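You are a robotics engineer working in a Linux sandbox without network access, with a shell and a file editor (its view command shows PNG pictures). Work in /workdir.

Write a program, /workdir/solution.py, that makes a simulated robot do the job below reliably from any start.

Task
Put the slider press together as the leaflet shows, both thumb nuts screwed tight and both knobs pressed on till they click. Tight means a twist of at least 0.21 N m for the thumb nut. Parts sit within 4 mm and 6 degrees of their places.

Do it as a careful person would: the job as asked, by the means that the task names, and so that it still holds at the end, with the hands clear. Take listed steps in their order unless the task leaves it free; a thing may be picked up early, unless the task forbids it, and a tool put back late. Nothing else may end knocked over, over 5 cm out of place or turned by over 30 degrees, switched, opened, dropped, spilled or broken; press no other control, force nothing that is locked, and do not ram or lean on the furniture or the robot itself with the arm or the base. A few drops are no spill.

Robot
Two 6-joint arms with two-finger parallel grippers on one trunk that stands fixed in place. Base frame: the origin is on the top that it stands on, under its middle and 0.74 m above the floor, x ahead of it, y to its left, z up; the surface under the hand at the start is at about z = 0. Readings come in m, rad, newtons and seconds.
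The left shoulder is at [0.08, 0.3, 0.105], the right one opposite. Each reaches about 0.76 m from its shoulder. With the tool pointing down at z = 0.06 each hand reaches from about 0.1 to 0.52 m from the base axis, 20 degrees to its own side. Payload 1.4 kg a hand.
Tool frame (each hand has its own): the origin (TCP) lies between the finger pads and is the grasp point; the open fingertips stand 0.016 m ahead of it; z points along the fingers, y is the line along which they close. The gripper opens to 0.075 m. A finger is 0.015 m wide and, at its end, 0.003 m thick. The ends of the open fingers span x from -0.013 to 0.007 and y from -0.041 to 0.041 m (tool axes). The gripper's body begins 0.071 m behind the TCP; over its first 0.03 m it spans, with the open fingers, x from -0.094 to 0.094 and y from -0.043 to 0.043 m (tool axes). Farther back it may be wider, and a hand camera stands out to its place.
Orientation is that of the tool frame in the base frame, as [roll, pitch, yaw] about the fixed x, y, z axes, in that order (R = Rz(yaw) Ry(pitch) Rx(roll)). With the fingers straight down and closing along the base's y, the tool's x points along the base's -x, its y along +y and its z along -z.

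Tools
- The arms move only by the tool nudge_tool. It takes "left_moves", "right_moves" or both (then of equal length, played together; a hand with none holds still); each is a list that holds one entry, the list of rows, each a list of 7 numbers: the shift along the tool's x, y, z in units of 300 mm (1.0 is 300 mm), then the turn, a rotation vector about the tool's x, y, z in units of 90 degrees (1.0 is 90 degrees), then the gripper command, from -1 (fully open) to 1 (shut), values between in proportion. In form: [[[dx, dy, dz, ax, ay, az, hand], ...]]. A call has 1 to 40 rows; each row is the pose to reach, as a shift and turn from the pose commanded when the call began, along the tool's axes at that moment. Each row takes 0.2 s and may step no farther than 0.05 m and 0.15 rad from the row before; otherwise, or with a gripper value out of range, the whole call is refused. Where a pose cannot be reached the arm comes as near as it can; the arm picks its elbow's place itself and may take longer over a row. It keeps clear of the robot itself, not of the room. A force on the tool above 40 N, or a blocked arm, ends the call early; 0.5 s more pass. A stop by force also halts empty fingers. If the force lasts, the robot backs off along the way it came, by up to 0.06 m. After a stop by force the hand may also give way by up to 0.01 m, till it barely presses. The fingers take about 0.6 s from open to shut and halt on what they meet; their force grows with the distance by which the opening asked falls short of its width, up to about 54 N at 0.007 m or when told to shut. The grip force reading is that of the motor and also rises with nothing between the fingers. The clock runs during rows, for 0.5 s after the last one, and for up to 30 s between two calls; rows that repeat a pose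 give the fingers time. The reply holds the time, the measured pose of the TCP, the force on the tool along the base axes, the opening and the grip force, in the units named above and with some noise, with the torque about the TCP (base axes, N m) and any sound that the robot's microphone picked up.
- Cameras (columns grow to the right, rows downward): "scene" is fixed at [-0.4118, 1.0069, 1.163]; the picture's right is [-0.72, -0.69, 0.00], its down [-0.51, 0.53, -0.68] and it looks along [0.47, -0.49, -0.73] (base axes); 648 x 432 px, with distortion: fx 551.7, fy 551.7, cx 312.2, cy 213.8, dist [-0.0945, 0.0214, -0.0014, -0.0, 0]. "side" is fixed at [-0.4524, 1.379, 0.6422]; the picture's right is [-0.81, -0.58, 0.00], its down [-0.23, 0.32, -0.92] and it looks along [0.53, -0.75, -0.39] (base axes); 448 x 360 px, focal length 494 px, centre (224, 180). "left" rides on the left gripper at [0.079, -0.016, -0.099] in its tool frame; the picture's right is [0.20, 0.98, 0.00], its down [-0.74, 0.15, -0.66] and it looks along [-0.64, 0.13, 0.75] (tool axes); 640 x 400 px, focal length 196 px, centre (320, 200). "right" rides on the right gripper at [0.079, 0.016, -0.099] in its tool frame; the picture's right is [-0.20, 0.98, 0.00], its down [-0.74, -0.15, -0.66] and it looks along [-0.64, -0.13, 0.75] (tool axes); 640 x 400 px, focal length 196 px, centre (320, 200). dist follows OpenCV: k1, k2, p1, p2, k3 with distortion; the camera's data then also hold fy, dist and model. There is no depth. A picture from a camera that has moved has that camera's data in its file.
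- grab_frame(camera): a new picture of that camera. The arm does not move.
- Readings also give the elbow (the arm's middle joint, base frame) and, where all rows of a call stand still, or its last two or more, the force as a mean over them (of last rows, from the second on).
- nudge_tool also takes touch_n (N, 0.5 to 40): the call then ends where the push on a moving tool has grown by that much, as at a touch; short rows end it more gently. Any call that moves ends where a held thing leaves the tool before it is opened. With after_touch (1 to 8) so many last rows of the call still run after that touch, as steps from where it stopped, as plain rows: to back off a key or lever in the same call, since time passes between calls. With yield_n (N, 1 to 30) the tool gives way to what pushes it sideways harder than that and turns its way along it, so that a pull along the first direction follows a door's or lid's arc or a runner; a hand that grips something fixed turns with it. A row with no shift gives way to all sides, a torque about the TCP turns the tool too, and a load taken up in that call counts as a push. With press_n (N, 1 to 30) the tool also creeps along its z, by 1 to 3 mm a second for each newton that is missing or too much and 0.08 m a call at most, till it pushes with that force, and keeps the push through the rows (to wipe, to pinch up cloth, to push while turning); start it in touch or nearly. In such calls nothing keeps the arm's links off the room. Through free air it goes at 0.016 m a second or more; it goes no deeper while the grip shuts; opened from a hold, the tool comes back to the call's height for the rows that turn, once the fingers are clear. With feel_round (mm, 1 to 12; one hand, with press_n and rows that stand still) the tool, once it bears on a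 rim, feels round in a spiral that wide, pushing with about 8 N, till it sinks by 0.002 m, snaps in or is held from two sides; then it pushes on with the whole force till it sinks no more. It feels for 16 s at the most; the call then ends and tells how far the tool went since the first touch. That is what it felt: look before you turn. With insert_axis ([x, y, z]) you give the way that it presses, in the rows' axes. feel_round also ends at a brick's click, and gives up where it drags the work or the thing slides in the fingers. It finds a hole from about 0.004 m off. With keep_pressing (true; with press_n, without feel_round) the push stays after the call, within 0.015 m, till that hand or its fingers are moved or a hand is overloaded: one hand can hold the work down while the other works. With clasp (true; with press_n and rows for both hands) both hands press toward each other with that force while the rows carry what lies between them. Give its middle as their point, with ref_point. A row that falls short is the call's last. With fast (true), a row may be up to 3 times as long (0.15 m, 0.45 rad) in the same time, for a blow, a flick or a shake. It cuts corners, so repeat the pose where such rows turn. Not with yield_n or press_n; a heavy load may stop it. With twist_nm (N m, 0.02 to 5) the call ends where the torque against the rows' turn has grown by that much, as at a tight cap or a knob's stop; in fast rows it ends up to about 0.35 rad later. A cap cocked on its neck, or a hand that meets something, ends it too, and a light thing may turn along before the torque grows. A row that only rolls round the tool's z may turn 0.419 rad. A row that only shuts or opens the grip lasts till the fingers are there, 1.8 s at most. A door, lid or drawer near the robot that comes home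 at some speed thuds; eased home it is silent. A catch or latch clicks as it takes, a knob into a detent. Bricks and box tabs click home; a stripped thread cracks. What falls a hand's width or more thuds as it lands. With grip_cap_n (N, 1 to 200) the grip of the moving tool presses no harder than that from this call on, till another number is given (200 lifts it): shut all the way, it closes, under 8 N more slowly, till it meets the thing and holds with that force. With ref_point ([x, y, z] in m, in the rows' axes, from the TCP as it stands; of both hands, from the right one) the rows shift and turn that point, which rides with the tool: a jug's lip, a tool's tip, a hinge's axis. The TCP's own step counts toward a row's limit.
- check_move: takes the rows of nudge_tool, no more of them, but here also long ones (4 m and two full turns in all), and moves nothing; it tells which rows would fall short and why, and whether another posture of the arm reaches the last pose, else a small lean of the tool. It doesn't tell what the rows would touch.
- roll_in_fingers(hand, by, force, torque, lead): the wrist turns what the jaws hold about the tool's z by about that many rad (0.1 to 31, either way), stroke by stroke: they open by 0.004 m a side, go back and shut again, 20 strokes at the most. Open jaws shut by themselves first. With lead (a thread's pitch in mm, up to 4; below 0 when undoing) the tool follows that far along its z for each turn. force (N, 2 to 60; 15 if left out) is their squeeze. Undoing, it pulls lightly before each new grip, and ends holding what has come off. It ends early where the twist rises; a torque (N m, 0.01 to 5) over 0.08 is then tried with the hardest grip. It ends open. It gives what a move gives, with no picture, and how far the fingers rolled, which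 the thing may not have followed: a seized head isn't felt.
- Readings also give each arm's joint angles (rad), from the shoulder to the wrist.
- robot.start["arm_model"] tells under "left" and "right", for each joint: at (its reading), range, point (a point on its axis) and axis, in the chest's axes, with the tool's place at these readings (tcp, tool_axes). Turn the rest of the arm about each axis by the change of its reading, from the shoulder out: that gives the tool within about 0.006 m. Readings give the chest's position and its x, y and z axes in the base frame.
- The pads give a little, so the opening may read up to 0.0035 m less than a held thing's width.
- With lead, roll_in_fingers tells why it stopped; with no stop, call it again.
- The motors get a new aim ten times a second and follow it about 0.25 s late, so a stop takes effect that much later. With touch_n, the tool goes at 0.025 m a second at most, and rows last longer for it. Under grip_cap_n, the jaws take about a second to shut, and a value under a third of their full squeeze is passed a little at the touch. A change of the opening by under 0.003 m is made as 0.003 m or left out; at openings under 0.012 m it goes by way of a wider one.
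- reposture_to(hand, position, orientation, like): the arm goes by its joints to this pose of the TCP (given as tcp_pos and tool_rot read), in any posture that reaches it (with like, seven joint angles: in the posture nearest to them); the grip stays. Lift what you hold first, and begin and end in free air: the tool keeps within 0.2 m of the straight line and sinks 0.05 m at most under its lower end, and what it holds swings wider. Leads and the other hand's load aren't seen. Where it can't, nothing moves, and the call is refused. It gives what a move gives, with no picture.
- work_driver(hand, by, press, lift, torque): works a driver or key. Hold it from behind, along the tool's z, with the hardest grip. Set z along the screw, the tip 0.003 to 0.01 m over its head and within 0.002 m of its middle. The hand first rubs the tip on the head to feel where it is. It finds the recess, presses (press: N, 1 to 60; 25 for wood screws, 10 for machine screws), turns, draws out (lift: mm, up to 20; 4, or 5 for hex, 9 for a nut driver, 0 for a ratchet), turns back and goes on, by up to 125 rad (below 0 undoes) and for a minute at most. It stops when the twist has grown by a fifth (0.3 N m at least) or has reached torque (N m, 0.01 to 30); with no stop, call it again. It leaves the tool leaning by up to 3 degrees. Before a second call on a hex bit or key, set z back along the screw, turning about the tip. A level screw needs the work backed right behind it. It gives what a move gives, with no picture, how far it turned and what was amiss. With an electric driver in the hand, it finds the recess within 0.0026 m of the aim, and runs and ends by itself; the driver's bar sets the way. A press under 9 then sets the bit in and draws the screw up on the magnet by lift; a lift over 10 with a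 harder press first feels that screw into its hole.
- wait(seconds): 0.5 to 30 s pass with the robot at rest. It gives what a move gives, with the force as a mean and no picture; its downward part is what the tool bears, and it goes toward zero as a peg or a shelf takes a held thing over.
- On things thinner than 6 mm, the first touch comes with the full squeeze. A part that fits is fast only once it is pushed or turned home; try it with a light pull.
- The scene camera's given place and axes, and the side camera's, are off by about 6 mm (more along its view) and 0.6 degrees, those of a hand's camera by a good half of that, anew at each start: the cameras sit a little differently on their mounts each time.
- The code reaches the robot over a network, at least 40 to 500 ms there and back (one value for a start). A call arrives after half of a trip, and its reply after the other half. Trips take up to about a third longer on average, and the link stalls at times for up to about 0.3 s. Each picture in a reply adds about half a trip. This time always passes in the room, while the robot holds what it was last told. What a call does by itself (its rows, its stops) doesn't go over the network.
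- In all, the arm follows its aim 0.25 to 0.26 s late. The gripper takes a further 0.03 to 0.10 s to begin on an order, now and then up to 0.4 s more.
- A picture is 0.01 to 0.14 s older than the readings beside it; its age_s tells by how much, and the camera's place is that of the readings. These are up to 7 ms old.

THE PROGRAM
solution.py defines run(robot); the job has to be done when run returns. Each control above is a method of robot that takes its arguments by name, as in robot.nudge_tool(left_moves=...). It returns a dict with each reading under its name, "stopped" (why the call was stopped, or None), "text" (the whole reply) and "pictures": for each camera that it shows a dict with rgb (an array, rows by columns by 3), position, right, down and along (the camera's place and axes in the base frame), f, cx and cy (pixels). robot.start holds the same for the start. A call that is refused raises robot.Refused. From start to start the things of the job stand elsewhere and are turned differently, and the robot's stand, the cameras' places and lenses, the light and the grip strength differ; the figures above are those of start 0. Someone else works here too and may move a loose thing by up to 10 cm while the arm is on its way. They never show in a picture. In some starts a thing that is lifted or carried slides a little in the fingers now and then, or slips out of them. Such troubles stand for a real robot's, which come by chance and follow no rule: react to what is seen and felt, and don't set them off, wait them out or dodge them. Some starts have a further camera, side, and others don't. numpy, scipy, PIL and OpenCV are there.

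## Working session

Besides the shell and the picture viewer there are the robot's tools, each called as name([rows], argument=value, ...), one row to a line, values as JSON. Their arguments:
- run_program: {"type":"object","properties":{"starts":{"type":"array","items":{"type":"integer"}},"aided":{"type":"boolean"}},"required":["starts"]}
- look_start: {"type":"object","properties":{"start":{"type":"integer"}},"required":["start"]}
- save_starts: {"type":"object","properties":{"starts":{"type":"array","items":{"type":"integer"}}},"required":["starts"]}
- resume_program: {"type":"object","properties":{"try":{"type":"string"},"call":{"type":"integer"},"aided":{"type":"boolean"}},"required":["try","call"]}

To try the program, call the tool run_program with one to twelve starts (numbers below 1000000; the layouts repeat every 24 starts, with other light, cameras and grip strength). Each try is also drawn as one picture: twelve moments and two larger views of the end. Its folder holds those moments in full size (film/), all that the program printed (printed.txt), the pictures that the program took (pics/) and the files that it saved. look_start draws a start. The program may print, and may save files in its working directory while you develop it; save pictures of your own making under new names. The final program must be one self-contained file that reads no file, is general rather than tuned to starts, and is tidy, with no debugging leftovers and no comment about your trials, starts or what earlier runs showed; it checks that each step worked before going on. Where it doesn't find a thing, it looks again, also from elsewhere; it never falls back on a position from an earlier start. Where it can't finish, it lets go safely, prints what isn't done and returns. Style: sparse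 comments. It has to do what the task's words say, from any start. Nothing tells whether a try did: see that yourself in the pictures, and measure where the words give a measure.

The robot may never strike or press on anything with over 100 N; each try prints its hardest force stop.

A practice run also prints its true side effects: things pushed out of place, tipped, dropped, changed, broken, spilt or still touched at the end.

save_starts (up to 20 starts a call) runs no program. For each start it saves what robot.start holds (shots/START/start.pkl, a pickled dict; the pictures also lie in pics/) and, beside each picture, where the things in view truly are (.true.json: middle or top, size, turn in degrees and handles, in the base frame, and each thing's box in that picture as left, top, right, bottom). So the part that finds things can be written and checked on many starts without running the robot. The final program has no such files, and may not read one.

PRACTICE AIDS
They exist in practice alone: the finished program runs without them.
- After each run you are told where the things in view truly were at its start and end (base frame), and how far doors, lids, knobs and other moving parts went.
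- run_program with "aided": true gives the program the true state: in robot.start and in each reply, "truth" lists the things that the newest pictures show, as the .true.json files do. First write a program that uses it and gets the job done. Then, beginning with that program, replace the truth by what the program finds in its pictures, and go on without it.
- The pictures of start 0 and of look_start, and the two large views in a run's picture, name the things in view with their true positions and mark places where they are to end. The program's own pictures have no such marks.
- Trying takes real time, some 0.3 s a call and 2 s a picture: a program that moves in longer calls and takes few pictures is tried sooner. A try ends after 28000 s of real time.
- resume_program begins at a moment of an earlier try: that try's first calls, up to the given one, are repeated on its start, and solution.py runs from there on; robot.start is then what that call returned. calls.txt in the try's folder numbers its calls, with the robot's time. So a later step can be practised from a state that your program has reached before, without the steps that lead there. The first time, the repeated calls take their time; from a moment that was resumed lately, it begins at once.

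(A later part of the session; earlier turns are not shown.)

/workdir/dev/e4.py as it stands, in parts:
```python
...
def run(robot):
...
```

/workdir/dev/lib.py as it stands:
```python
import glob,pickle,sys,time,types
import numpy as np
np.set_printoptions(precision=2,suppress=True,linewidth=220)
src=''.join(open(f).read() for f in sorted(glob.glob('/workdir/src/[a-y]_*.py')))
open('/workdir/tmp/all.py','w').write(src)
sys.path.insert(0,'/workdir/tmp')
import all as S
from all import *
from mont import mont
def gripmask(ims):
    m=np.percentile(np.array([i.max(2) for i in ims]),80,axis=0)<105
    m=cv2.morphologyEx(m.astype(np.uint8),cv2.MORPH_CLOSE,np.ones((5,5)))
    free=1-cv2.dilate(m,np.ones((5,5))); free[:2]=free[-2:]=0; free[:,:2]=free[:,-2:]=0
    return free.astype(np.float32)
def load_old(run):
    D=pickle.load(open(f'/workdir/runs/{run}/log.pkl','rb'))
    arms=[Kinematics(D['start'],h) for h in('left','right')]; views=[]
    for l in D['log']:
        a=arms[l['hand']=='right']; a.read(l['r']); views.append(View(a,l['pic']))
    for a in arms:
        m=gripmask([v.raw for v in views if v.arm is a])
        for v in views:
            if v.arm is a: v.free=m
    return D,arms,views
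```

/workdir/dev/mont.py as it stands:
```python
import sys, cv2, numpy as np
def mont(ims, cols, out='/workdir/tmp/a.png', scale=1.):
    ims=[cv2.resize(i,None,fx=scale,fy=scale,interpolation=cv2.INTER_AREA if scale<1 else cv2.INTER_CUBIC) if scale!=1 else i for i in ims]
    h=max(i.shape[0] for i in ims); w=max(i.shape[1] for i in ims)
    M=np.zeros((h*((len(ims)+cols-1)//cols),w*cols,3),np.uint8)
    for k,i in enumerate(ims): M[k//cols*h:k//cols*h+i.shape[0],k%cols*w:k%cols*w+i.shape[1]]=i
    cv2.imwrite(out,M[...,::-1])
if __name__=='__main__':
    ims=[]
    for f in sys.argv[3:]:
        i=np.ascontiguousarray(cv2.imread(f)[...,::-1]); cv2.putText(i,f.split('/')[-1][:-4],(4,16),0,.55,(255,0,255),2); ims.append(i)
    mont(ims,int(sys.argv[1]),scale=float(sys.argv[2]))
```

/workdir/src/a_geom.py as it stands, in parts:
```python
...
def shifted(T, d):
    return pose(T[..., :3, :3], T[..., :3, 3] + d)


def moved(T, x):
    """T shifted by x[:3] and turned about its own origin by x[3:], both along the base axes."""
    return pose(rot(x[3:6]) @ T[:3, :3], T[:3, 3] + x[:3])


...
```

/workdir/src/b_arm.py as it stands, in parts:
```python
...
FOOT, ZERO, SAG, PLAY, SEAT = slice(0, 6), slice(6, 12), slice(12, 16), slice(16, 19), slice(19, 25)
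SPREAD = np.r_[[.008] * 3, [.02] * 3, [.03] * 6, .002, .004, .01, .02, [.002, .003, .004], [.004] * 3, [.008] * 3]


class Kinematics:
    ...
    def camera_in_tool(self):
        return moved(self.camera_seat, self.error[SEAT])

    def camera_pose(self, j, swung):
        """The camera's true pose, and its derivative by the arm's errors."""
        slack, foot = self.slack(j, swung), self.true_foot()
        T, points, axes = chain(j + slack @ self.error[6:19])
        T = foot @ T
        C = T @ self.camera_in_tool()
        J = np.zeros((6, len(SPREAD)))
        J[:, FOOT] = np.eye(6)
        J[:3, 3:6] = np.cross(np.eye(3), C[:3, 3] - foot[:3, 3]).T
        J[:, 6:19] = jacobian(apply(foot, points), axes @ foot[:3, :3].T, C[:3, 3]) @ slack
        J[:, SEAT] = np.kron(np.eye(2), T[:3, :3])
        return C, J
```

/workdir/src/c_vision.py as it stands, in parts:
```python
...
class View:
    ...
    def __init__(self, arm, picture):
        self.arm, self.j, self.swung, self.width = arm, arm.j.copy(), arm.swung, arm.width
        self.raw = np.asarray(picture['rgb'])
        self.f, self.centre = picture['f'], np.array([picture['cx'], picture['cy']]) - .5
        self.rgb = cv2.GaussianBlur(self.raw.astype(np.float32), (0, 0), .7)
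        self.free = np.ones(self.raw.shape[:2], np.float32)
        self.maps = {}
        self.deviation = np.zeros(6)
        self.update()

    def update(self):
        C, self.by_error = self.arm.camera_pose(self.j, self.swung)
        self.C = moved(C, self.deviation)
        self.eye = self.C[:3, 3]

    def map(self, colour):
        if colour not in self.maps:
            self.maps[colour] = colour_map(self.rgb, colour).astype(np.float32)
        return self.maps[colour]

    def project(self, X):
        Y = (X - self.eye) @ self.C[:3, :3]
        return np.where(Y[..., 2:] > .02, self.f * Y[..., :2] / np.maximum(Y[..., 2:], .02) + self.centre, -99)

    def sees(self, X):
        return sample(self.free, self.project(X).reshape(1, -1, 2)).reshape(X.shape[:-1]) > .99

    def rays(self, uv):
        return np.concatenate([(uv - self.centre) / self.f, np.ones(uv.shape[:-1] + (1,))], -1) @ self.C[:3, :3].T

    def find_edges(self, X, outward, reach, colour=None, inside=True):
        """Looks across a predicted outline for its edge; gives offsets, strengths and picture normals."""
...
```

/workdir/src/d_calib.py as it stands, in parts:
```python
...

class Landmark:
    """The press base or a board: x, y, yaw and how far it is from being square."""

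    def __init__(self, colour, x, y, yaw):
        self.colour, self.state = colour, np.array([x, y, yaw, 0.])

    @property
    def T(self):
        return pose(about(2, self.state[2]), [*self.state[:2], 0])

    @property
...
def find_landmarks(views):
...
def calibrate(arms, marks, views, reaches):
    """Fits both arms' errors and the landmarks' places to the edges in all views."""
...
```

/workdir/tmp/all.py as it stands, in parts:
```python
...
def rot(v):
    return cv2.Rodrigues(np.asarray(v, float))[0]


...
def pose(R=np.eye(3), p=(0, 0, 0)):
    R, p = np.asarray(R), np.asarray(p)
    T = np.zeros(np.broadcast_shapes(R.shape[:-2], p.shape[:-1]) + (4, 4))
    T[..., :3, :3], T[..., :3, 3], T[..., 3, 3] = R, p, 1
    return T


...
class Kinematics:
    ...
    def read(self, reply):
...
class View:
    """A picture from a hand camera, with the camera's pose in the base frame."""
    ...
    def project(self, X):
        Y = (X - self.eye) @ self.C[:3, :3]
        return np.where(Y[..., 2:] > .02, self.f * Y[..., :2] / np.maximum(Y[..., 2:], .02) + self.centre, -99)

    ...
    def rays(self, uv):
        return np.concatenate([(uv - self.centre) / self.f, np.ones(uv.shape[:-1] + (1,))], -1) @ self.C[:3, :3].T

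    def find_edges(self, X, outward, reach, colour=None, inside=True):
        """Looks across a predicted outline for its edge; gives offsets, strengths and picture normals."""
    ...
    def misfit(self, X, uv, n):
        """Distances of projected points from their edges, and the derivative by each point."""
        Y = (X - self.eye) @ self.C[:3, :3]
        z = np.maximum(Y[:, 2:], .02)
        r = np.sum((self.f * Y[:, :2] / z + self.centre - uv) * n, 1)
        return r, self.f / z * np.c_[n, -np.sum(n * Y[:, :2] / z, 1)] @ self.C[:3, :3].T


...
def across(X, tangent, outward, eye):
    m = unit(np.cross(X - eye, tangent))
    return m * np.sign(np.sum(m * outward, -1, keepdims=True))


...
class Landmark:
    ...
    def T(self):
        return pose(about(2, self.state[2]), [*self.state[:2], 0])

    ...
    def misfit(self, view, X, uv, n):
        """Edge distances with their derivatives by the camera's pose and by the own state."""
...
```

View /workdir/tmp/a.png

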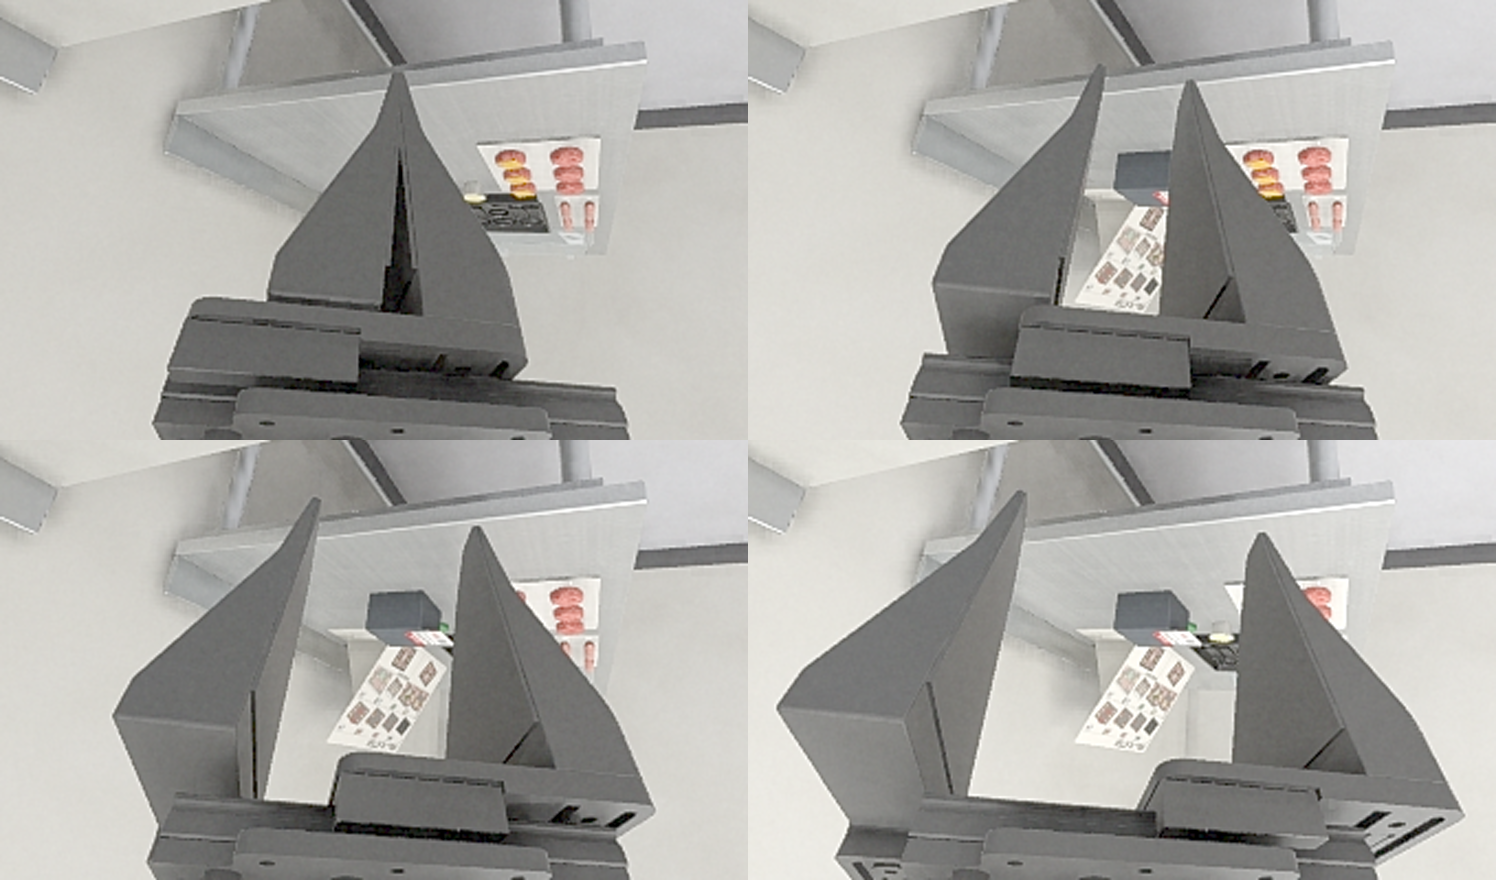

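```bash
cd /workdir/dev; cat > t_f1.py <<'E'
from lib import *
from scipy.optimize import least_squares
D=pickle.load(open('/workdir/runs/007_start20/log.pkl','rb'))
def mk(arm,pic,w):
    v=View(arm,pic); v.width=w; v.C=arm.camera_seat.copy(); v.eye=v.C[:3,3]; v.seat0=arm.camera_seat; return v
cams=[]
for h in('left','right'):
    a=Kinematics(D['start'],h)
    cams.append([mk(a,l['pic'],l['r'][h+'_grip_width']) for l in D['extra'] if l['kind']=='own' and l['hand']==h])
for s in range(40):
    st=pickle.load(open(f'/workdir/shots/{s}/start.pkl','rb'))
    for h in('left','right'):
        a=Kinematics(st,h); cams.append([mk(a,st['pictures'][h],st[h+'_grip_width'])])
print(np.array([c[0].C[:3,3] for c in cams[::2]]).mean(0)*1e3,np.array([c[0].C[:3,3] for c in cams[::2]]).std(0)*1e3)
def px(p,o): return (np.array(p)-o+.5)/2.2-.5+140
def P(V,s,w): return V*[1,s,1]+[0,s*w/2,0]
v0,v4=cams[0][0],cams[0][4]
obs=[[(398,69),(398,69),(1021,491),(1263,533)],[(376,130),(422,135),(993,543),(1292,570)],[(277,257),(510,270),(797,680),(1413,714)],[(270,290),(521,322),(777,708),(1448,780)]]
V=[]
for o in obs:
    f=lambda x:np.r_[v0.project(P(x,-1,0))-px(o[0],0),v0.project(P(x,1,0))-px(o[1],0),v4.project(P(x,-1,.075))-px(o[2],[748,440]),v4.project(P(x,1,.075))-px(o[3],[748,440])]
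    r=least_squares(f,np.array([0,0,0.]),x_scale=.01); V.append(r.x); print(r.x*1e3,r.fun)
for s,ps in((-1,[(1026,510),(967,795)]),(1,[(1247,570),(1233,760)])):
    for p in ps:
        d=v4.rays(px(p,[748,440])); print(s,1e3*(v4.eye+d*(s*.0375-v4.eye[1])/d[1]))
pickle.dump(np.array(V),open('../tmp/V.pkl','wb'))
E
python3 t_f1.py
```

```text
[ 79.06 -16.38 -99.59] [0.59 0.58 0.14]
[ 8.49  0.2  12.74] [ 0.17  0.86  0.74  0.96  0.47 -0.78 -0.09 -0.85]
[ 3.9   5.41 -7.45] [ 0.44 -3.8  -3.16 -3.36 -3.35 -1.45 -1.73  7.83]
[  3.9   24.72 -51.09] [-2.17 -3.28  0.88  3.11  6.7  -6.24  3.05  9.49]
[  7.33  23.02 -61.84] [-0.33  1.74  0.49 -1.39  0.51  0.93  0.46 -1.49]
-1 [ -2.97 -37.5   19.  ]
-1 [-47.02 -37.5  -51.91]
1 [-6.28 37.5  10.5 ]
1 [-42.83  37.5  -37.36]
```

```bash
cd /workdir/dev; cat > t_f2.py <<'E'
exec(open('t_f1.py').read().split('def px')[0])
def P(V,s,w): return V*[1,s,1]+[0,s*w/2,0]
# lines: (a,b, outward)
L=np.array([[[7.5,2.2,11],[7.5,4.5,-3]],[[7.5,7.5,-14],[7.5,19,-42]],[[-8,0,9],[-38,0,-32]],[[7.5,.3,14],[7.5,1.4,14]]])*1e-3
OUT=np.array([[0,1,0],[0,1,0],[-.3,-1,.3],[.5,0,1]]); NS=[4,8,10,1]
def pts(L,v):
    X=[];m=[];k=[]
    for s in(-1,1):
        for i,((a,b),o,n) in enumerate(zip(L,OUT,NS)):
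            t=((np.arange(n)+.5)/n)[:,None]; x=P(a+(b-a)*t,s,v.width)
            X.append(x); m.append(across(x,(b-a)*[1,s,1],o*[1,s,1],v.eye)); k+= [(i,s)]*n
    return np.vstack(X),np.vstack(m),np.array(k)
E=np.zeros((len(cams),6))
def setc(v,e): v.C=pose(rot(e[3:]),e[:3])@v.seat0; v.eye=v.C[:3,3]
from scipy.sparse import lil_matrix
for reach in(12,8,5,3,2,2):
    M=[]
    for c,e in zip(cams,E):
        for v in c:
            setc(v,e); X,m,k=pts(L,v); uv,n,st,_=v.find_edges(X,m,reach,'black'); g=st>15
            if v.width<.04: g&=~((k[:,0]==2))&((k[:,0]!=3)|(v.width>.02))
            M.append((uv,n,g))
    L0=L.copy()
    def res_c(L,c,e,Ms):
        r=[]
        for v,(uv,n,g) in zip(c,Ms):
            setc(v,e); X,_,_=pts(L,v); r.append(v.misfit(X,uv,n)[0]*g*(3 if len(c)>1 else 1))
        return np.concatenate(r)
    for it in range(2):
        H=np.eye(24)/.004**2; b=H@(L0-L).ravel()*0; own=[];i=0;rr=[]
        for idx in (13,16): H[idx,idx]+=1/.0002**2; b[idx]-=L.ravel()[idx]/.0002**2
        for idx in (2,5,8,11,14,17,19,22): H[idx,idx]+=1/.0005**2
        for c,e in zip(cams,E):
            Ms=M[i:i+len(c)]; i+=len(c)
            r=res_c(L,c,e,Ms); rr.append(r)
            J=np.array([res_c(L+1e-5*d.reshape(L.shape),c,e,Ms)-r for d in np.eye(24)]+[res_c(L,c,e+1e-5*d,Ms)-r for d in np.eye(6)]).T/1e-5
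            w=1/np.hypot(max(.3,reach/5),r)/1.5; A=np.c_[J,-r]*w[:,None]; A=A.T@A
            sp=np.r_[[.0025]*3,[.004]*3]; A[24:30,24:30]+=np.diag(sp**-2); A[24:30,-1]-=e/sp**2
            Sx=np.linalg.solve(A[24:30,24:30],A[24:30]); A=A[:24]-A[:24,24:30]@Sx; H+=A[:,:24]; b+=A[:,-1]; own.append(Sx)
        x=np.linalg.solve(H,b); L=L+x.reshape(L.shape)
        for e,Sx in zip(E,own): e+=Sx[:,-1]-Sx[:,:24]@x
    rr=np.concatenate(rr); print(reach,(rr!=0).mean(),np.median(abs(rr[rr!=0])),(L*1e3).reshape(4,6).round(1).tolist())
print(E.mean(0)*1e3,E.std(0)*1e3); print(E[:2]*1e3)
ims=[]
for v,e in [(v,E[0]) for v in cams[0][1:]]+[(cams[i][0],E[i]) for i in(5,8)]:
    setc(v,e); im=cv2.resize((255*(v.raw[150:320,150:490]/255)**.5).astype(np.uint8),None,fx=2,fy=2,interpolation=cv2.INTER_CUBIC)
    for u in v.project(pts(L,v)[0]): cv2.circle(im,tuple(((u-150+.5)*2).astype(int).tolist()),1,(255,0,0),-1)
    ims.append(im)
mont(ims,2)
E
time python3 t_f2.py
```

```text
[ 79.06 -16.38 -99.59] [0.59 0.58 0.14]
12 0.8913043478260869 0.6271048404760475 [[7.7, 2.5, 11.0, 7.9, 4.8, -3.0], [7.8, 7.1, -14.0, 8.1, 18.4, -42.0], [-9.4, -0.1, 9.0, -39.4, 0.3, -32.0], [6.8, 0.3, 13.7, 6.8, 1.4, 13.7]]
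8 0.9072463768115943 0.283161132817447 [[7.5, 2.6, 11.0, 7.5, 5.1, -3.0], [7.7, 7.0, -14.0, 7.9, 18.5, -42.1], [-9.2, -0.2, 9.0, -40.4, 0.6, -31.9], [7.0, 0.3, 13.6, 7.0, 1.4, 13.6]]
5 0.9004830917874396 0.19505095772144854 [[7.3, 2.8, 11.0, 7.2, 5.3, -3.0], [7.4, 7.3, -14.1, 7.6, 18.8, -42.1], [-9.2, -0.2, 8.9, -41.7, 0.9, -31.7], [7.1, 0.3, 13.4, 7.1, 1.4, 13.4]]
3 0.8958937198067632 0.14362149703238083 [[6.9, 3.1, 11.0, 6.9, 5.6, -3.0], [7.2, 7.6, -14.1, 7.3, 19.2, -42.1], [-9.4, -0.2, 8.8, -43.0, 1.3, -31.2], [7.2, 0.3, 13.2, 7.2, 1.4, 13.2]]
2 0.893719806763285 0.11303274342305647 [[6.8, 3.2, 11.0, 6.6, 5.8, -3.0], [7.0, 7.7, -14.1, 7.1, 19.3, -42.1], [-9.7, -0.2, 8.7, -43.3, 1.5, -30.5], [7.0, 0.3, 13.4, 7.0, 1.4, 13.4]]
2 0.8942028985507247 0.10638153969995987 [[6.7, 3.2, 11.0, 6.6, 5.8, -3.0], [6.9, 7.8, -14.1, 7.0, 19.4, -42.1], [-9.8, -0.2, 8.7, -42.8, 1.6, -29.7], [7.2, 0.3, 13.1, 7.2, 1.4, 13.1]]
[-0.   -0.18 -0.11  0.04 -0.01  0.19] [3.   2.25 3.69 1.85 1.2  0.99]
[[ 0.93 -0.42 -2.61  1.91 -1.63  1.58]
 [-1.21  4.27 -4.29 -0.62 -3.09 -0.58]]
real	0m17.624s
user	0m17.179s
sys	0m0.458s
```

View /workdir/tmp/a.png

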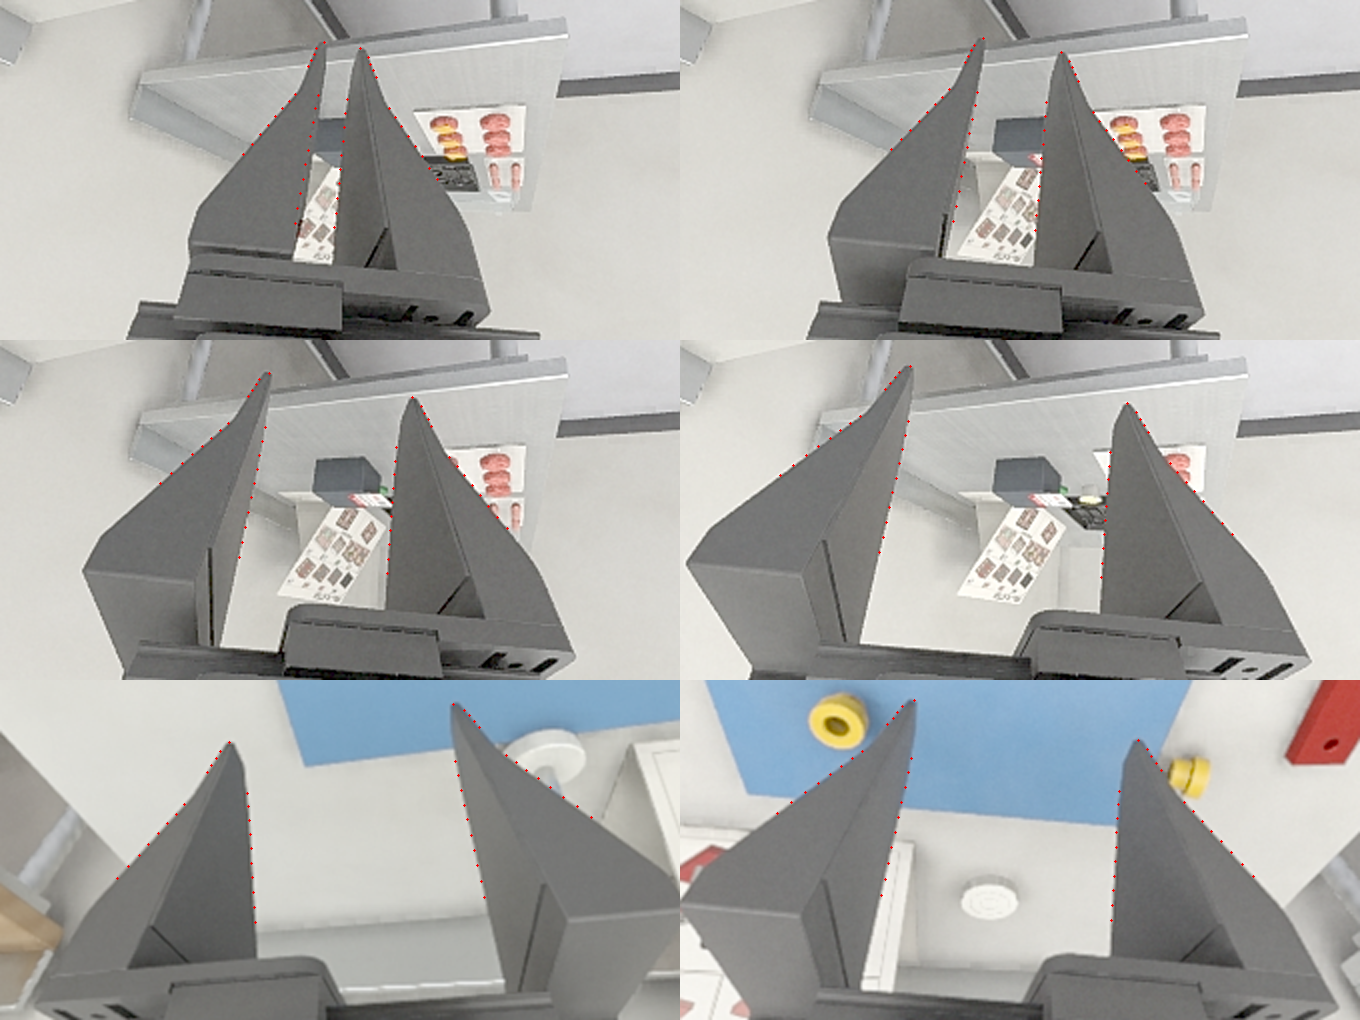

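```bash
cd /workdir; sed -i 's/for reach in(12,8,5,3,2,2):/for reach in(12,8,5,3,2,2,2,2,2,2,2,2):/' dev/t_f2.py; (cd dev; python3 t_f2.py | tail -5); cat dev/e4.py | head -50; head -c 3500 runs/009_start20/printed.txt
```

```text
2 0.8910628019323672 0.11011954875474443 [[6.6, 3.3, 11.0, 6.5, 5.9, -3.0], [6.9, 7.8, -14.1, 6.9, 19.6, -42.1], [-10.3, -0.1, 8.2, -39.5, 1.4, -25.4], [7.4, 0.3, 12.9, 7.4, 1.4, 12.9]]
2 0.8903381642512077 0.10927075459515972 [[6.6, 3.3, 11.0, 6.5, 5.9, -3.0], [6.9, 7.8, -14.1, 6.9, 19.6, -42.1], [-10.4, -0.1, 8.1, -38.7, 1.4, -24.6], [7.3, 0.3, 13.0, 7.3, 1.4, 13.0]]
[-0.   -0.18 -0.11  0.04 -0.01  0.2 ] [3.   2.25 3.71 1.91 1.18 0.98]
[[ 0.92 -0.41 -2.54  1.19 -1.82  1.97]
 [-1.24  4.28 -4.17 -0.55 -2.32 -0.61]]
import pickle
from scipy.spatial.transform import Rotation as Rot
class A0:
    def __init__(s, robot, hand):
        s.robot, s.hand = robot, hand; s.s = 1 if hand == 'left' else -1
        s.foot = pose(p=[.06, .3 * s.s, 0]); s.read(robot.start); s.cmd = s.j.copy(); s.log = []
    def read(s, r):
        q = np.array(r[s.hand + '_joint angles'])[[0, 1, 3, 4, 5, 6]]
        s.j = np.r_[-s.s * q[0], q[1:4], s.s * (q[4] - np.pi / 2), s.s * q[5]]
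        s.T = inv(s.foot) @ pose(Rot.from_euler('xyz', r[s.hand + '_tool_rot']).as_matrix(), r[s.hand + '_tcp_pos']); s.r = r
    def go(s, js, tag):
        I = inv(chain(s.cmd)[0]); rows = []
        for j in js:
            D = I @ chain(j)[0]; rows.append([*map(float, D[:3, 3] / .3), *map(float, rotvec(D[:3, :3]) / (np.pi / 2)), -1.])
        r = s.robot.nudge_tool(**{s.hand + '_moves': [rows]}); s.read(r); s.cmd = js[-1].copy()
        if r['stopped']: print(r['stopped'])
        s.log.append((tag, s.cmd.copy(), s.j.copy(), s.T.copy(), r[s.hand + '_ft_force'], r[s.hand + '_torque']))
    def to(s, j, tag='move'):
        n = int(np.abs(j - s.cmd).sum() / .09) + 1
        js = [s.cmd + (j - s.cmd) * k / n for k in range(1, n + 1)]
        for k in range(0, n, 40): s.go(js[k:k + 40], tag)
def run(robot):
    out = {}
    rng = np.random.default_rng(0)
    for hand in ('left', 'right'):
        A = A0(robot, hand)
        A.to(joints_for(shifted(A.T, [0, 0, .05])))
        for n, j0 in enumerate([joints_for(pose(tool(A.s * .3, .4), [.3, A.s * .1, .19])), joints_for(pose(tool(A.s * .6, .7), [.43, A.s * .3, .19]))]):
            A.to(j0)
            for sg in (1, -1, -1, 1):
                for k in range(10):
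                    A.go([A.cmd + sg * .004 * np.array([1, 1, -1, 2, 2, 2])], 'ramp%d' % n)
            for k in range(4):
                A.to(j0 + rng.uniform(-.1, .1, 6))
                A.go([j0 + (A.cmd - j0) * .6, j0 + (A.cmd - j0) * .3, j0], 'back%d' % n)
                A.go([j0], 'stay%d' % n)
                amp = np.array([.02, .02, -.03, .03, .03, .03])
                A.go([j0 + amp * (1 - i / 8) * (-1) ** i for i in range(9) for _ in range(2)], 'dither%d' % n)
        out[hand] = A.log
    pickle.dump(out, open('log.pkl', 'wb'))
```

```bash
cd /workdir/dev; cat > /tmp/x.py <<'E'
import pickle,numpy as np
np.set_printoptions(precision=1,suppress=True,linewidth=200)
for run in('009_start20','008_start12'):
  try: D=pickle.load(open(f'/workdir/runs/{run}/log.pkl','rb'))
  except Exception as e: print(e); continue
  for h in D:
    for n in(0,1):
      R=[l for l in D[h] if l[0]=='ramp%d'%n]
      if not R: continue
      e=np.array([(l[1]-l[2])*1e3 for l in R])
      print(run,h,n,'lag+',e[6:10].mean(0),'lag-',e[16:30].mean(0),'sd',e[16:30].std(0))
      if h=='left' and n==0 and run[2]=='9': print(e[8:20].T)
E
python3 /tmp/x.py
```

```text
009_start20 left 0 lag+ [  2.8  15.8 -70.6  65.    5.4   3.3] lag- [ -3.4   9.2 -67.5  56.9  -3.4  -2.1] sd [1.5 2.6 1.9 1.9 2.1 2.2]
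[[  1.6   2.6  -1.4  -2.4  -2.4  -5.4   1.6  -2.4  -4.4  -3.4  -5.4  -4.4]
 [ 17.5  17.5  12.5   8.5   7.5   7.5   4.5   7.5   8.5   8.5   4.5   9.5]
 [-72.9 -71.9 -67.9 -63.9 -68.9 -64.9 -61.9 -66.9 -66.9 -67.9 -63.9 -66.9]
 [ 66.   64.   56.   55.   59.   53.   52.   56.   59.   58.   55.   55. ]
 [ -0.4   7.6   1.6   0.6  -3.4   0.6  -5.4  -5.4  -2.4  -5.4   0.6  -2.4]
 [  1.3   4.3   3.3  -2.7  -2.7  -4.7  -4.7  -1.7  -2.7   3.3   0.3  -4.7]]
009_start20 left 1 lag+ [  2.2  26.  -95.8  76.7   6.7   3.3] lag- [ -3.1  17.  -89.8  70.5   0.4  -5.2] sd [1.1 3.1 6.5 5.3 1.7 2. ]
009_start20 right 0 lag+ [   0.4   20.  -124.4  112.3    3.9    6.4] lag- [  -1.2   13.7 -118.2  100.5   -5.1   -2.1] sd [2.3 2.1 2.7 2.8 3.2 2.5]
009_start20 right 1 lag+ [   1.1   32.7 -151.3  128.2    4.1    7.4] lag- [  -1.9   22.5 -148.5  118.6   -5.8   -2.7] sd [1.  3.3 6.7 4.6 3.1 2.5]
[Errno 2] No such file or directory: '/workdir/runs/008_start12/log.pkl'
```

```bash
cd /workdir; python3 - <<'E'
import re
p='src/b_arm.py'; s=open(p).read()
s=s.replace('''SPREAD = np.r_[[.008] * 3, [.02] * 3, [.03] * 6, .002, .004, .01, .02, [.002, .003, .004], [.004] * 3, [.008] * 3]
''','''SPREAD = np.r_[[.008] * 3, [.02] * 3, [.03] * 6, .002, .004, .01, .02, [.002, .003, .004], [.0004] * 3, [.008] * 3]

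# A finger in slices: z, far edge (x) and thickness; its near edge is at FINGER_FRONT.
FINGER = np.array([[.016, -.004, .0025], [-.009, -.025, .0068], [-.04, -.055, .0188], [-.053, -.094, .025],
                   [-.072, -.094, .025]])
FINGER_FRONT, OPEN = .007, .075


def on_finger(X, side, width):
    return X * [1, side, 1] + [0, side * width / 2, 0]


def cover_finger():
    balls, z = [], .0147
    while z > -.068:
        back, r = (np.interp(-z, -FINGER[:, 0], c) for c in (FINGER[:, 1], FINGER[:, 2] / 2))
        count = 2 + int((FINGER_FRONT - back - 2 * r) / max(.007, 1.8 * r))
        balls += [(x, r, z, r) for x in np.linspace(back + r, FINGER_FRONT - r, count)]
        z -= max(.006, 1.5 * r)
    return np.array(balls)


FINGER_BALLS = cover_finger()
PALM_BALLS = np.array([(x, y, -.076, .017) for x in (-.082, -.056, -.03, -.004) for y in (-.03, 0, .03)]
                      + [(-.082, y, -.097, .017) for y in (-.03, 0, .03)]
                      + [(-.044, 0, -.12, .036), (-.044, 0, -.166, .042)]
                      + [(.085, -.016, -.108, .023), (.05, -.01, -.122, .018), (.015, 0, -.122, .018)])
''')
s=s.replace('''        return moved(self.camera_seat, self.error[SEAT])
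''','''        return moved(np.eye(4), self.error[SEAT]) @ self.camera_seat
''')
s=s.replace('''        J[:, SEAT] = np.kron(np.eye(2), T[:3, :3])
''','''        J[:, SEAT] = np.kron(np.eye(2), T[:3, :3])
        J[:3, 22:] = np.cross(T[:3, :3].T, C[:3, 3] - T[:3, 3]).T
''')
s+='''
    def hand_balls(self, width):
        """Balls (x, y, z, radius) that cover the hand, in the tool frame."""
        fingers = [np.c_[on_finger(FINGER_BALLS[:, :3], side, width), FINGER_BALLS[:, 3]] for side in (-1, 1)]
        return np.vstack(fingers + [PALM_BALLS * [1, self.side, 1, 1]])
'''
open(p,'w').write(s)

p='src/c_vision.py'; s=open(p).read()
s=s.replace('''        self.free = np.ones(self.raw.shape[:2], np.float32)
        self.maps = {}
        self.deviation = np.zeros(6)
        self.update()
''','''        self.maps = {}
        self.deviation = np.zeros(6)
        self.update()
        self.mask_hand()

    def mask_hand(self):
        own, hand = self.from_tool(), np.zeros(self.raw.shape[:2], np.uint8)
        slices = [[(x, y, z) for x in (max(back, -.065), FINGER_FRONT) for y in (0, thick)] for z, back, thick in FINGER]
        solids = [on_finger(np.vstack(pair), side, self.width) for pair in zip(slices, slices[1:]) for side in (-1, 1)]
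        solids.append(np.array([(x, y, z) for x in (-.094, .012) for y in (-.05, .05) for z in (-.054, -.11)]))
        for X in solids:
            cv2.fillConvexPoly(hand, cv2.convexHull(np.round(own.project(X) * 8).astype(np.int32)), 1, shift=3)
        hand[[0, -1]] = hand[:, [0, -1]] = 1
        self.free = 1 - cv2.dilate(hand, np.ones((3, 3))).astype(np.float32)

    def from_tool(self):
        """The same picture with the camera's pose in the tool frame."""
        own = copy.copy(self)
        own.C = self.arm.camera_in_tool()
        return own

    @property
    def eye(self):
        return self.C[:3, 3]
''')
s=s.replace('''        self.C = moved(C, self.deviation)
        self.eye = self.C[:3, 3]
''','''        self.C = moved(C, self.deviation)
''')
open(p,'w').write(s)

p='src/a_geom.py'; s=open(p).read()
s=s.replace('import numpy as np\nimport cv2\n','import copy\n\nimport cv2\nimport numpy as np\nfrom scipy.sparse.csgraph import dijkstra\n')
open(p,'w').write(s)

p='src/d_calib.py'; s=open(p).read()
s=s.replace('''

class Landmark:''','''# Straight stretches of a finger's outline: both ends (mm), the outward side and the points to use.
FINGER_EDGES = [((6.6, 3.3, 11), (6.5, 5.9, -3), (0, 1, 0), 4), ((6.9, 7.8, -14.1), (6.9, 19.6, -42.1), (0, 1, 0), 8),
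                ((-10.4, -.1, 8.1), (-38.7, 1.4, -24.6), (-.3, -1, .3), 10), ((7.3, .3, 13), (7.3, 1.4, 13), (.5, 0, 1), 1)]


def seat_camera(arm, views):
    """Finds from the open fingers' outline where the camera sits on the hand."""
    lines = [(np.array(a) + np.subtract(b, a) * (k + .5) / n, np.subtract(b, a), out)
             for a, b, out, n in FINGER_EDGES for k in range(n)]
    points, tangents, outward = np.array(lines).swapaxes(0, 1)
    for reach in (16, 10, 5, 3, 2, 2):
        rows = []
        for view in views:
            own = view.from_tool()
            own.free = np.ones_like(own.free)
            for side in (-1, 1):
                X = on_finger(points / 1000, side, view.width)
                m = across(X, tangents * [1, side, 1], outward * [1, side, 1], own.eye)
                uv, n, strength, _ = own.find_edges(X, m, reach, 'black')
                r, g = own.misfit(X, uv, n)
                rows.append((np.c_[g, r] / np.hypot(max(.3, reach / 4), r)[:, None])[strength > 15])
        J = np.vstack(rows + [np.eye(3, 4) / .005])
        arm.camera_seat = shifted(arm.camera_seat, np.linalg.lstsq(J[:, :3], J[:, 3], rcond=None)[0])
    for view in views:
        view.update()
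        view.mask_hand()


class Landmark:''')
open(p,'w').write(s)
p='dev/lib.py'; s=open(p).read()
s=s[:s.index('def gripmask')]+'''def load_old(run):
    D=pickle.load(open(f'/workdir/runs/{run}/log.pkl','rb'))
    arms=[Kinematics(D['start'],h) for h in('left','right')]; views=[]
    for l in D['log']:
        a=arms[l['hand']=='right']; a.read(l['r']); views.append(View(a,l['pic']))
    for a in arms:
        c=a.camera_seat.copy(); seat_camera(a,[v for v in views if v.arm is a]); print('seat',1e3*(a.camera_seat-c)[:3,3])
    return D,arms,views
'''
open(p,'w').write(s)
E
cd dev; cat > t1.py <<'E'
from lib import *
for run in('005_start12','005_start17','007_start20'):
    D,arms,views=load_old(run); t=time.time()
    marks=find_landmarks(views)
    mt=calibrate(arms,marks,views,(30,20,12,6,3,3)); print(time.time()-t)
    print([(m.colour,np.round(m.state*[1e3,1e3,57.3,1e3],1)) for m in marks])
    for a in arms:
        e=a.error; print(' foot',e[:3]*1e3,np.degrees(e[3:6]),'zero',np.degrees(e[ZERO]),'sag',np.degrees(e[SAG]),'play',np.degrees(e[PLAY]),'seat',e[19:22]*1e3,np.degrees(e[22:]))
    d=np.array([v.deviation for v in views]); print(' dev',d[:,:3].std(0)*1e3,np.degrees(d[:,3:].std(0)))
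print(len(FINGER_BALLS))
mont([(v.raw*(v.free[...,None]*.5+.5)+(1-v.free[...,None])*[80,0,0]).astype(np.uint8)[120:,100:540] for v in (views[3],views[18])],2,scale=1.6)
E
python3 t1.py
```

```text
seat [ 0.77 -0.84  4.16]
seat [ 2.92  1.89 -0.19]
2.4354963302612305
[('red', array([359.6,  44.5,  -0.9,   0. ])), ('blue', array([ 394. , -258.1,    1.2,    2.3])), ('blue', array([394.5, 358.5,  -1. ,   2.4]))]
 foot [-1.76 -1.49 -1.1 ] [ 0.08 -0.57 -0.21] zero [-0.47  0.4  -0.18 -1.62 -0.66 -1.5 ] sag [ 0.03  0.04  0.11 -0.07] play [-0.09  0.13  0.1 ] seat [-0.43  0.15  0.07] [ 0.   -0.01 -0.04]
 foot [ 1.76  1.49 -2.33] [-0.21 -1.17 -0.17] zero [-0.38  0.57  0.49  0.67 -0.91  2.39] sag [0.03 0.07 0.15 0.47] play [-0.09  0.06  0.1 ] seat [-0.44 -0.05  0.04] [ 0.15  0.22 -0.12]
 dev [0.18 0.18 0.14] [0.05 0.04 0.07]
seat [1.47 1.03 0.74]
seat [ 2.55 -1.92 -1.91]
2.3490278720855713
[('red', array([298.1,   1.2,   0.2,   0. ])), ('blue', array([ 299.1, -328.8,  -76.3,   -2.4])), ('blue', array([331.9, 298.4,   2.8,   2.4]))]
 foot [ 0.17 -1.33 -3.93] [ 0.18 -0.57  0.06] zero [ 0.14  0.41 -0.29  2.96 -0.19 -1.68] sag [0.03 0.07 0.11 0.61] play [-0.11  0.03  0.12] seat [-0.35 -0.03  0.  ] [0.15 0.12 0.15]
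 foot [-0.17  1.33 -1.68] [-0.1  -0.53 -0.03] zero [-0.06 -0.1   0.78  1.4   0.24  0.29] sag [0.02 0.08 0.1  0.99] play [-0.1  -0.01  0.13] seat [-0.4   0.06 -0.07] [-0.15 -0.28 -0.08]
 dev [0.15 0.17 0.13] [0.04 0.04 0.06]
seat [ 1.03 -0.47 -2.57]
seat [-1.08  4.34 -4.38]
1.09629225730896
[('red', array([349.5,  54.6,   0.7,   0. ])), ('blue', array([ 316.2, -277.7,   16.6,    2.5])), ('blue', array([375.5, 369.8, -89.4,  -2.3]))]
 foot [ 1.57 -0.41 -1.28] [ 0.21 -1.05  0.29] zero [ 0.65  0.39  1.35  1.52 -0.65 -2.44] sag [ 0.02 -0.01  0.05  0.69] play [-0.07  0.17  0.03] seat [-0.2   0.14 -0.01] [-0.01 -0.11  0.04]
 foot [-1.57  0.41 -0.38] [-0.29 -0.88  0.05] zero [ 0.1   0.39  0.81 -0.4   1.56  0.61] sag [0.03 0.   0.01 0.57] play [0.01 0.14 0.13] seat [-0.22  0.02  0.01] [-0.   -0.2  -0.07]
 dev [0.06 0.11 0.08] [0.03 0.02 0.04]
43
```

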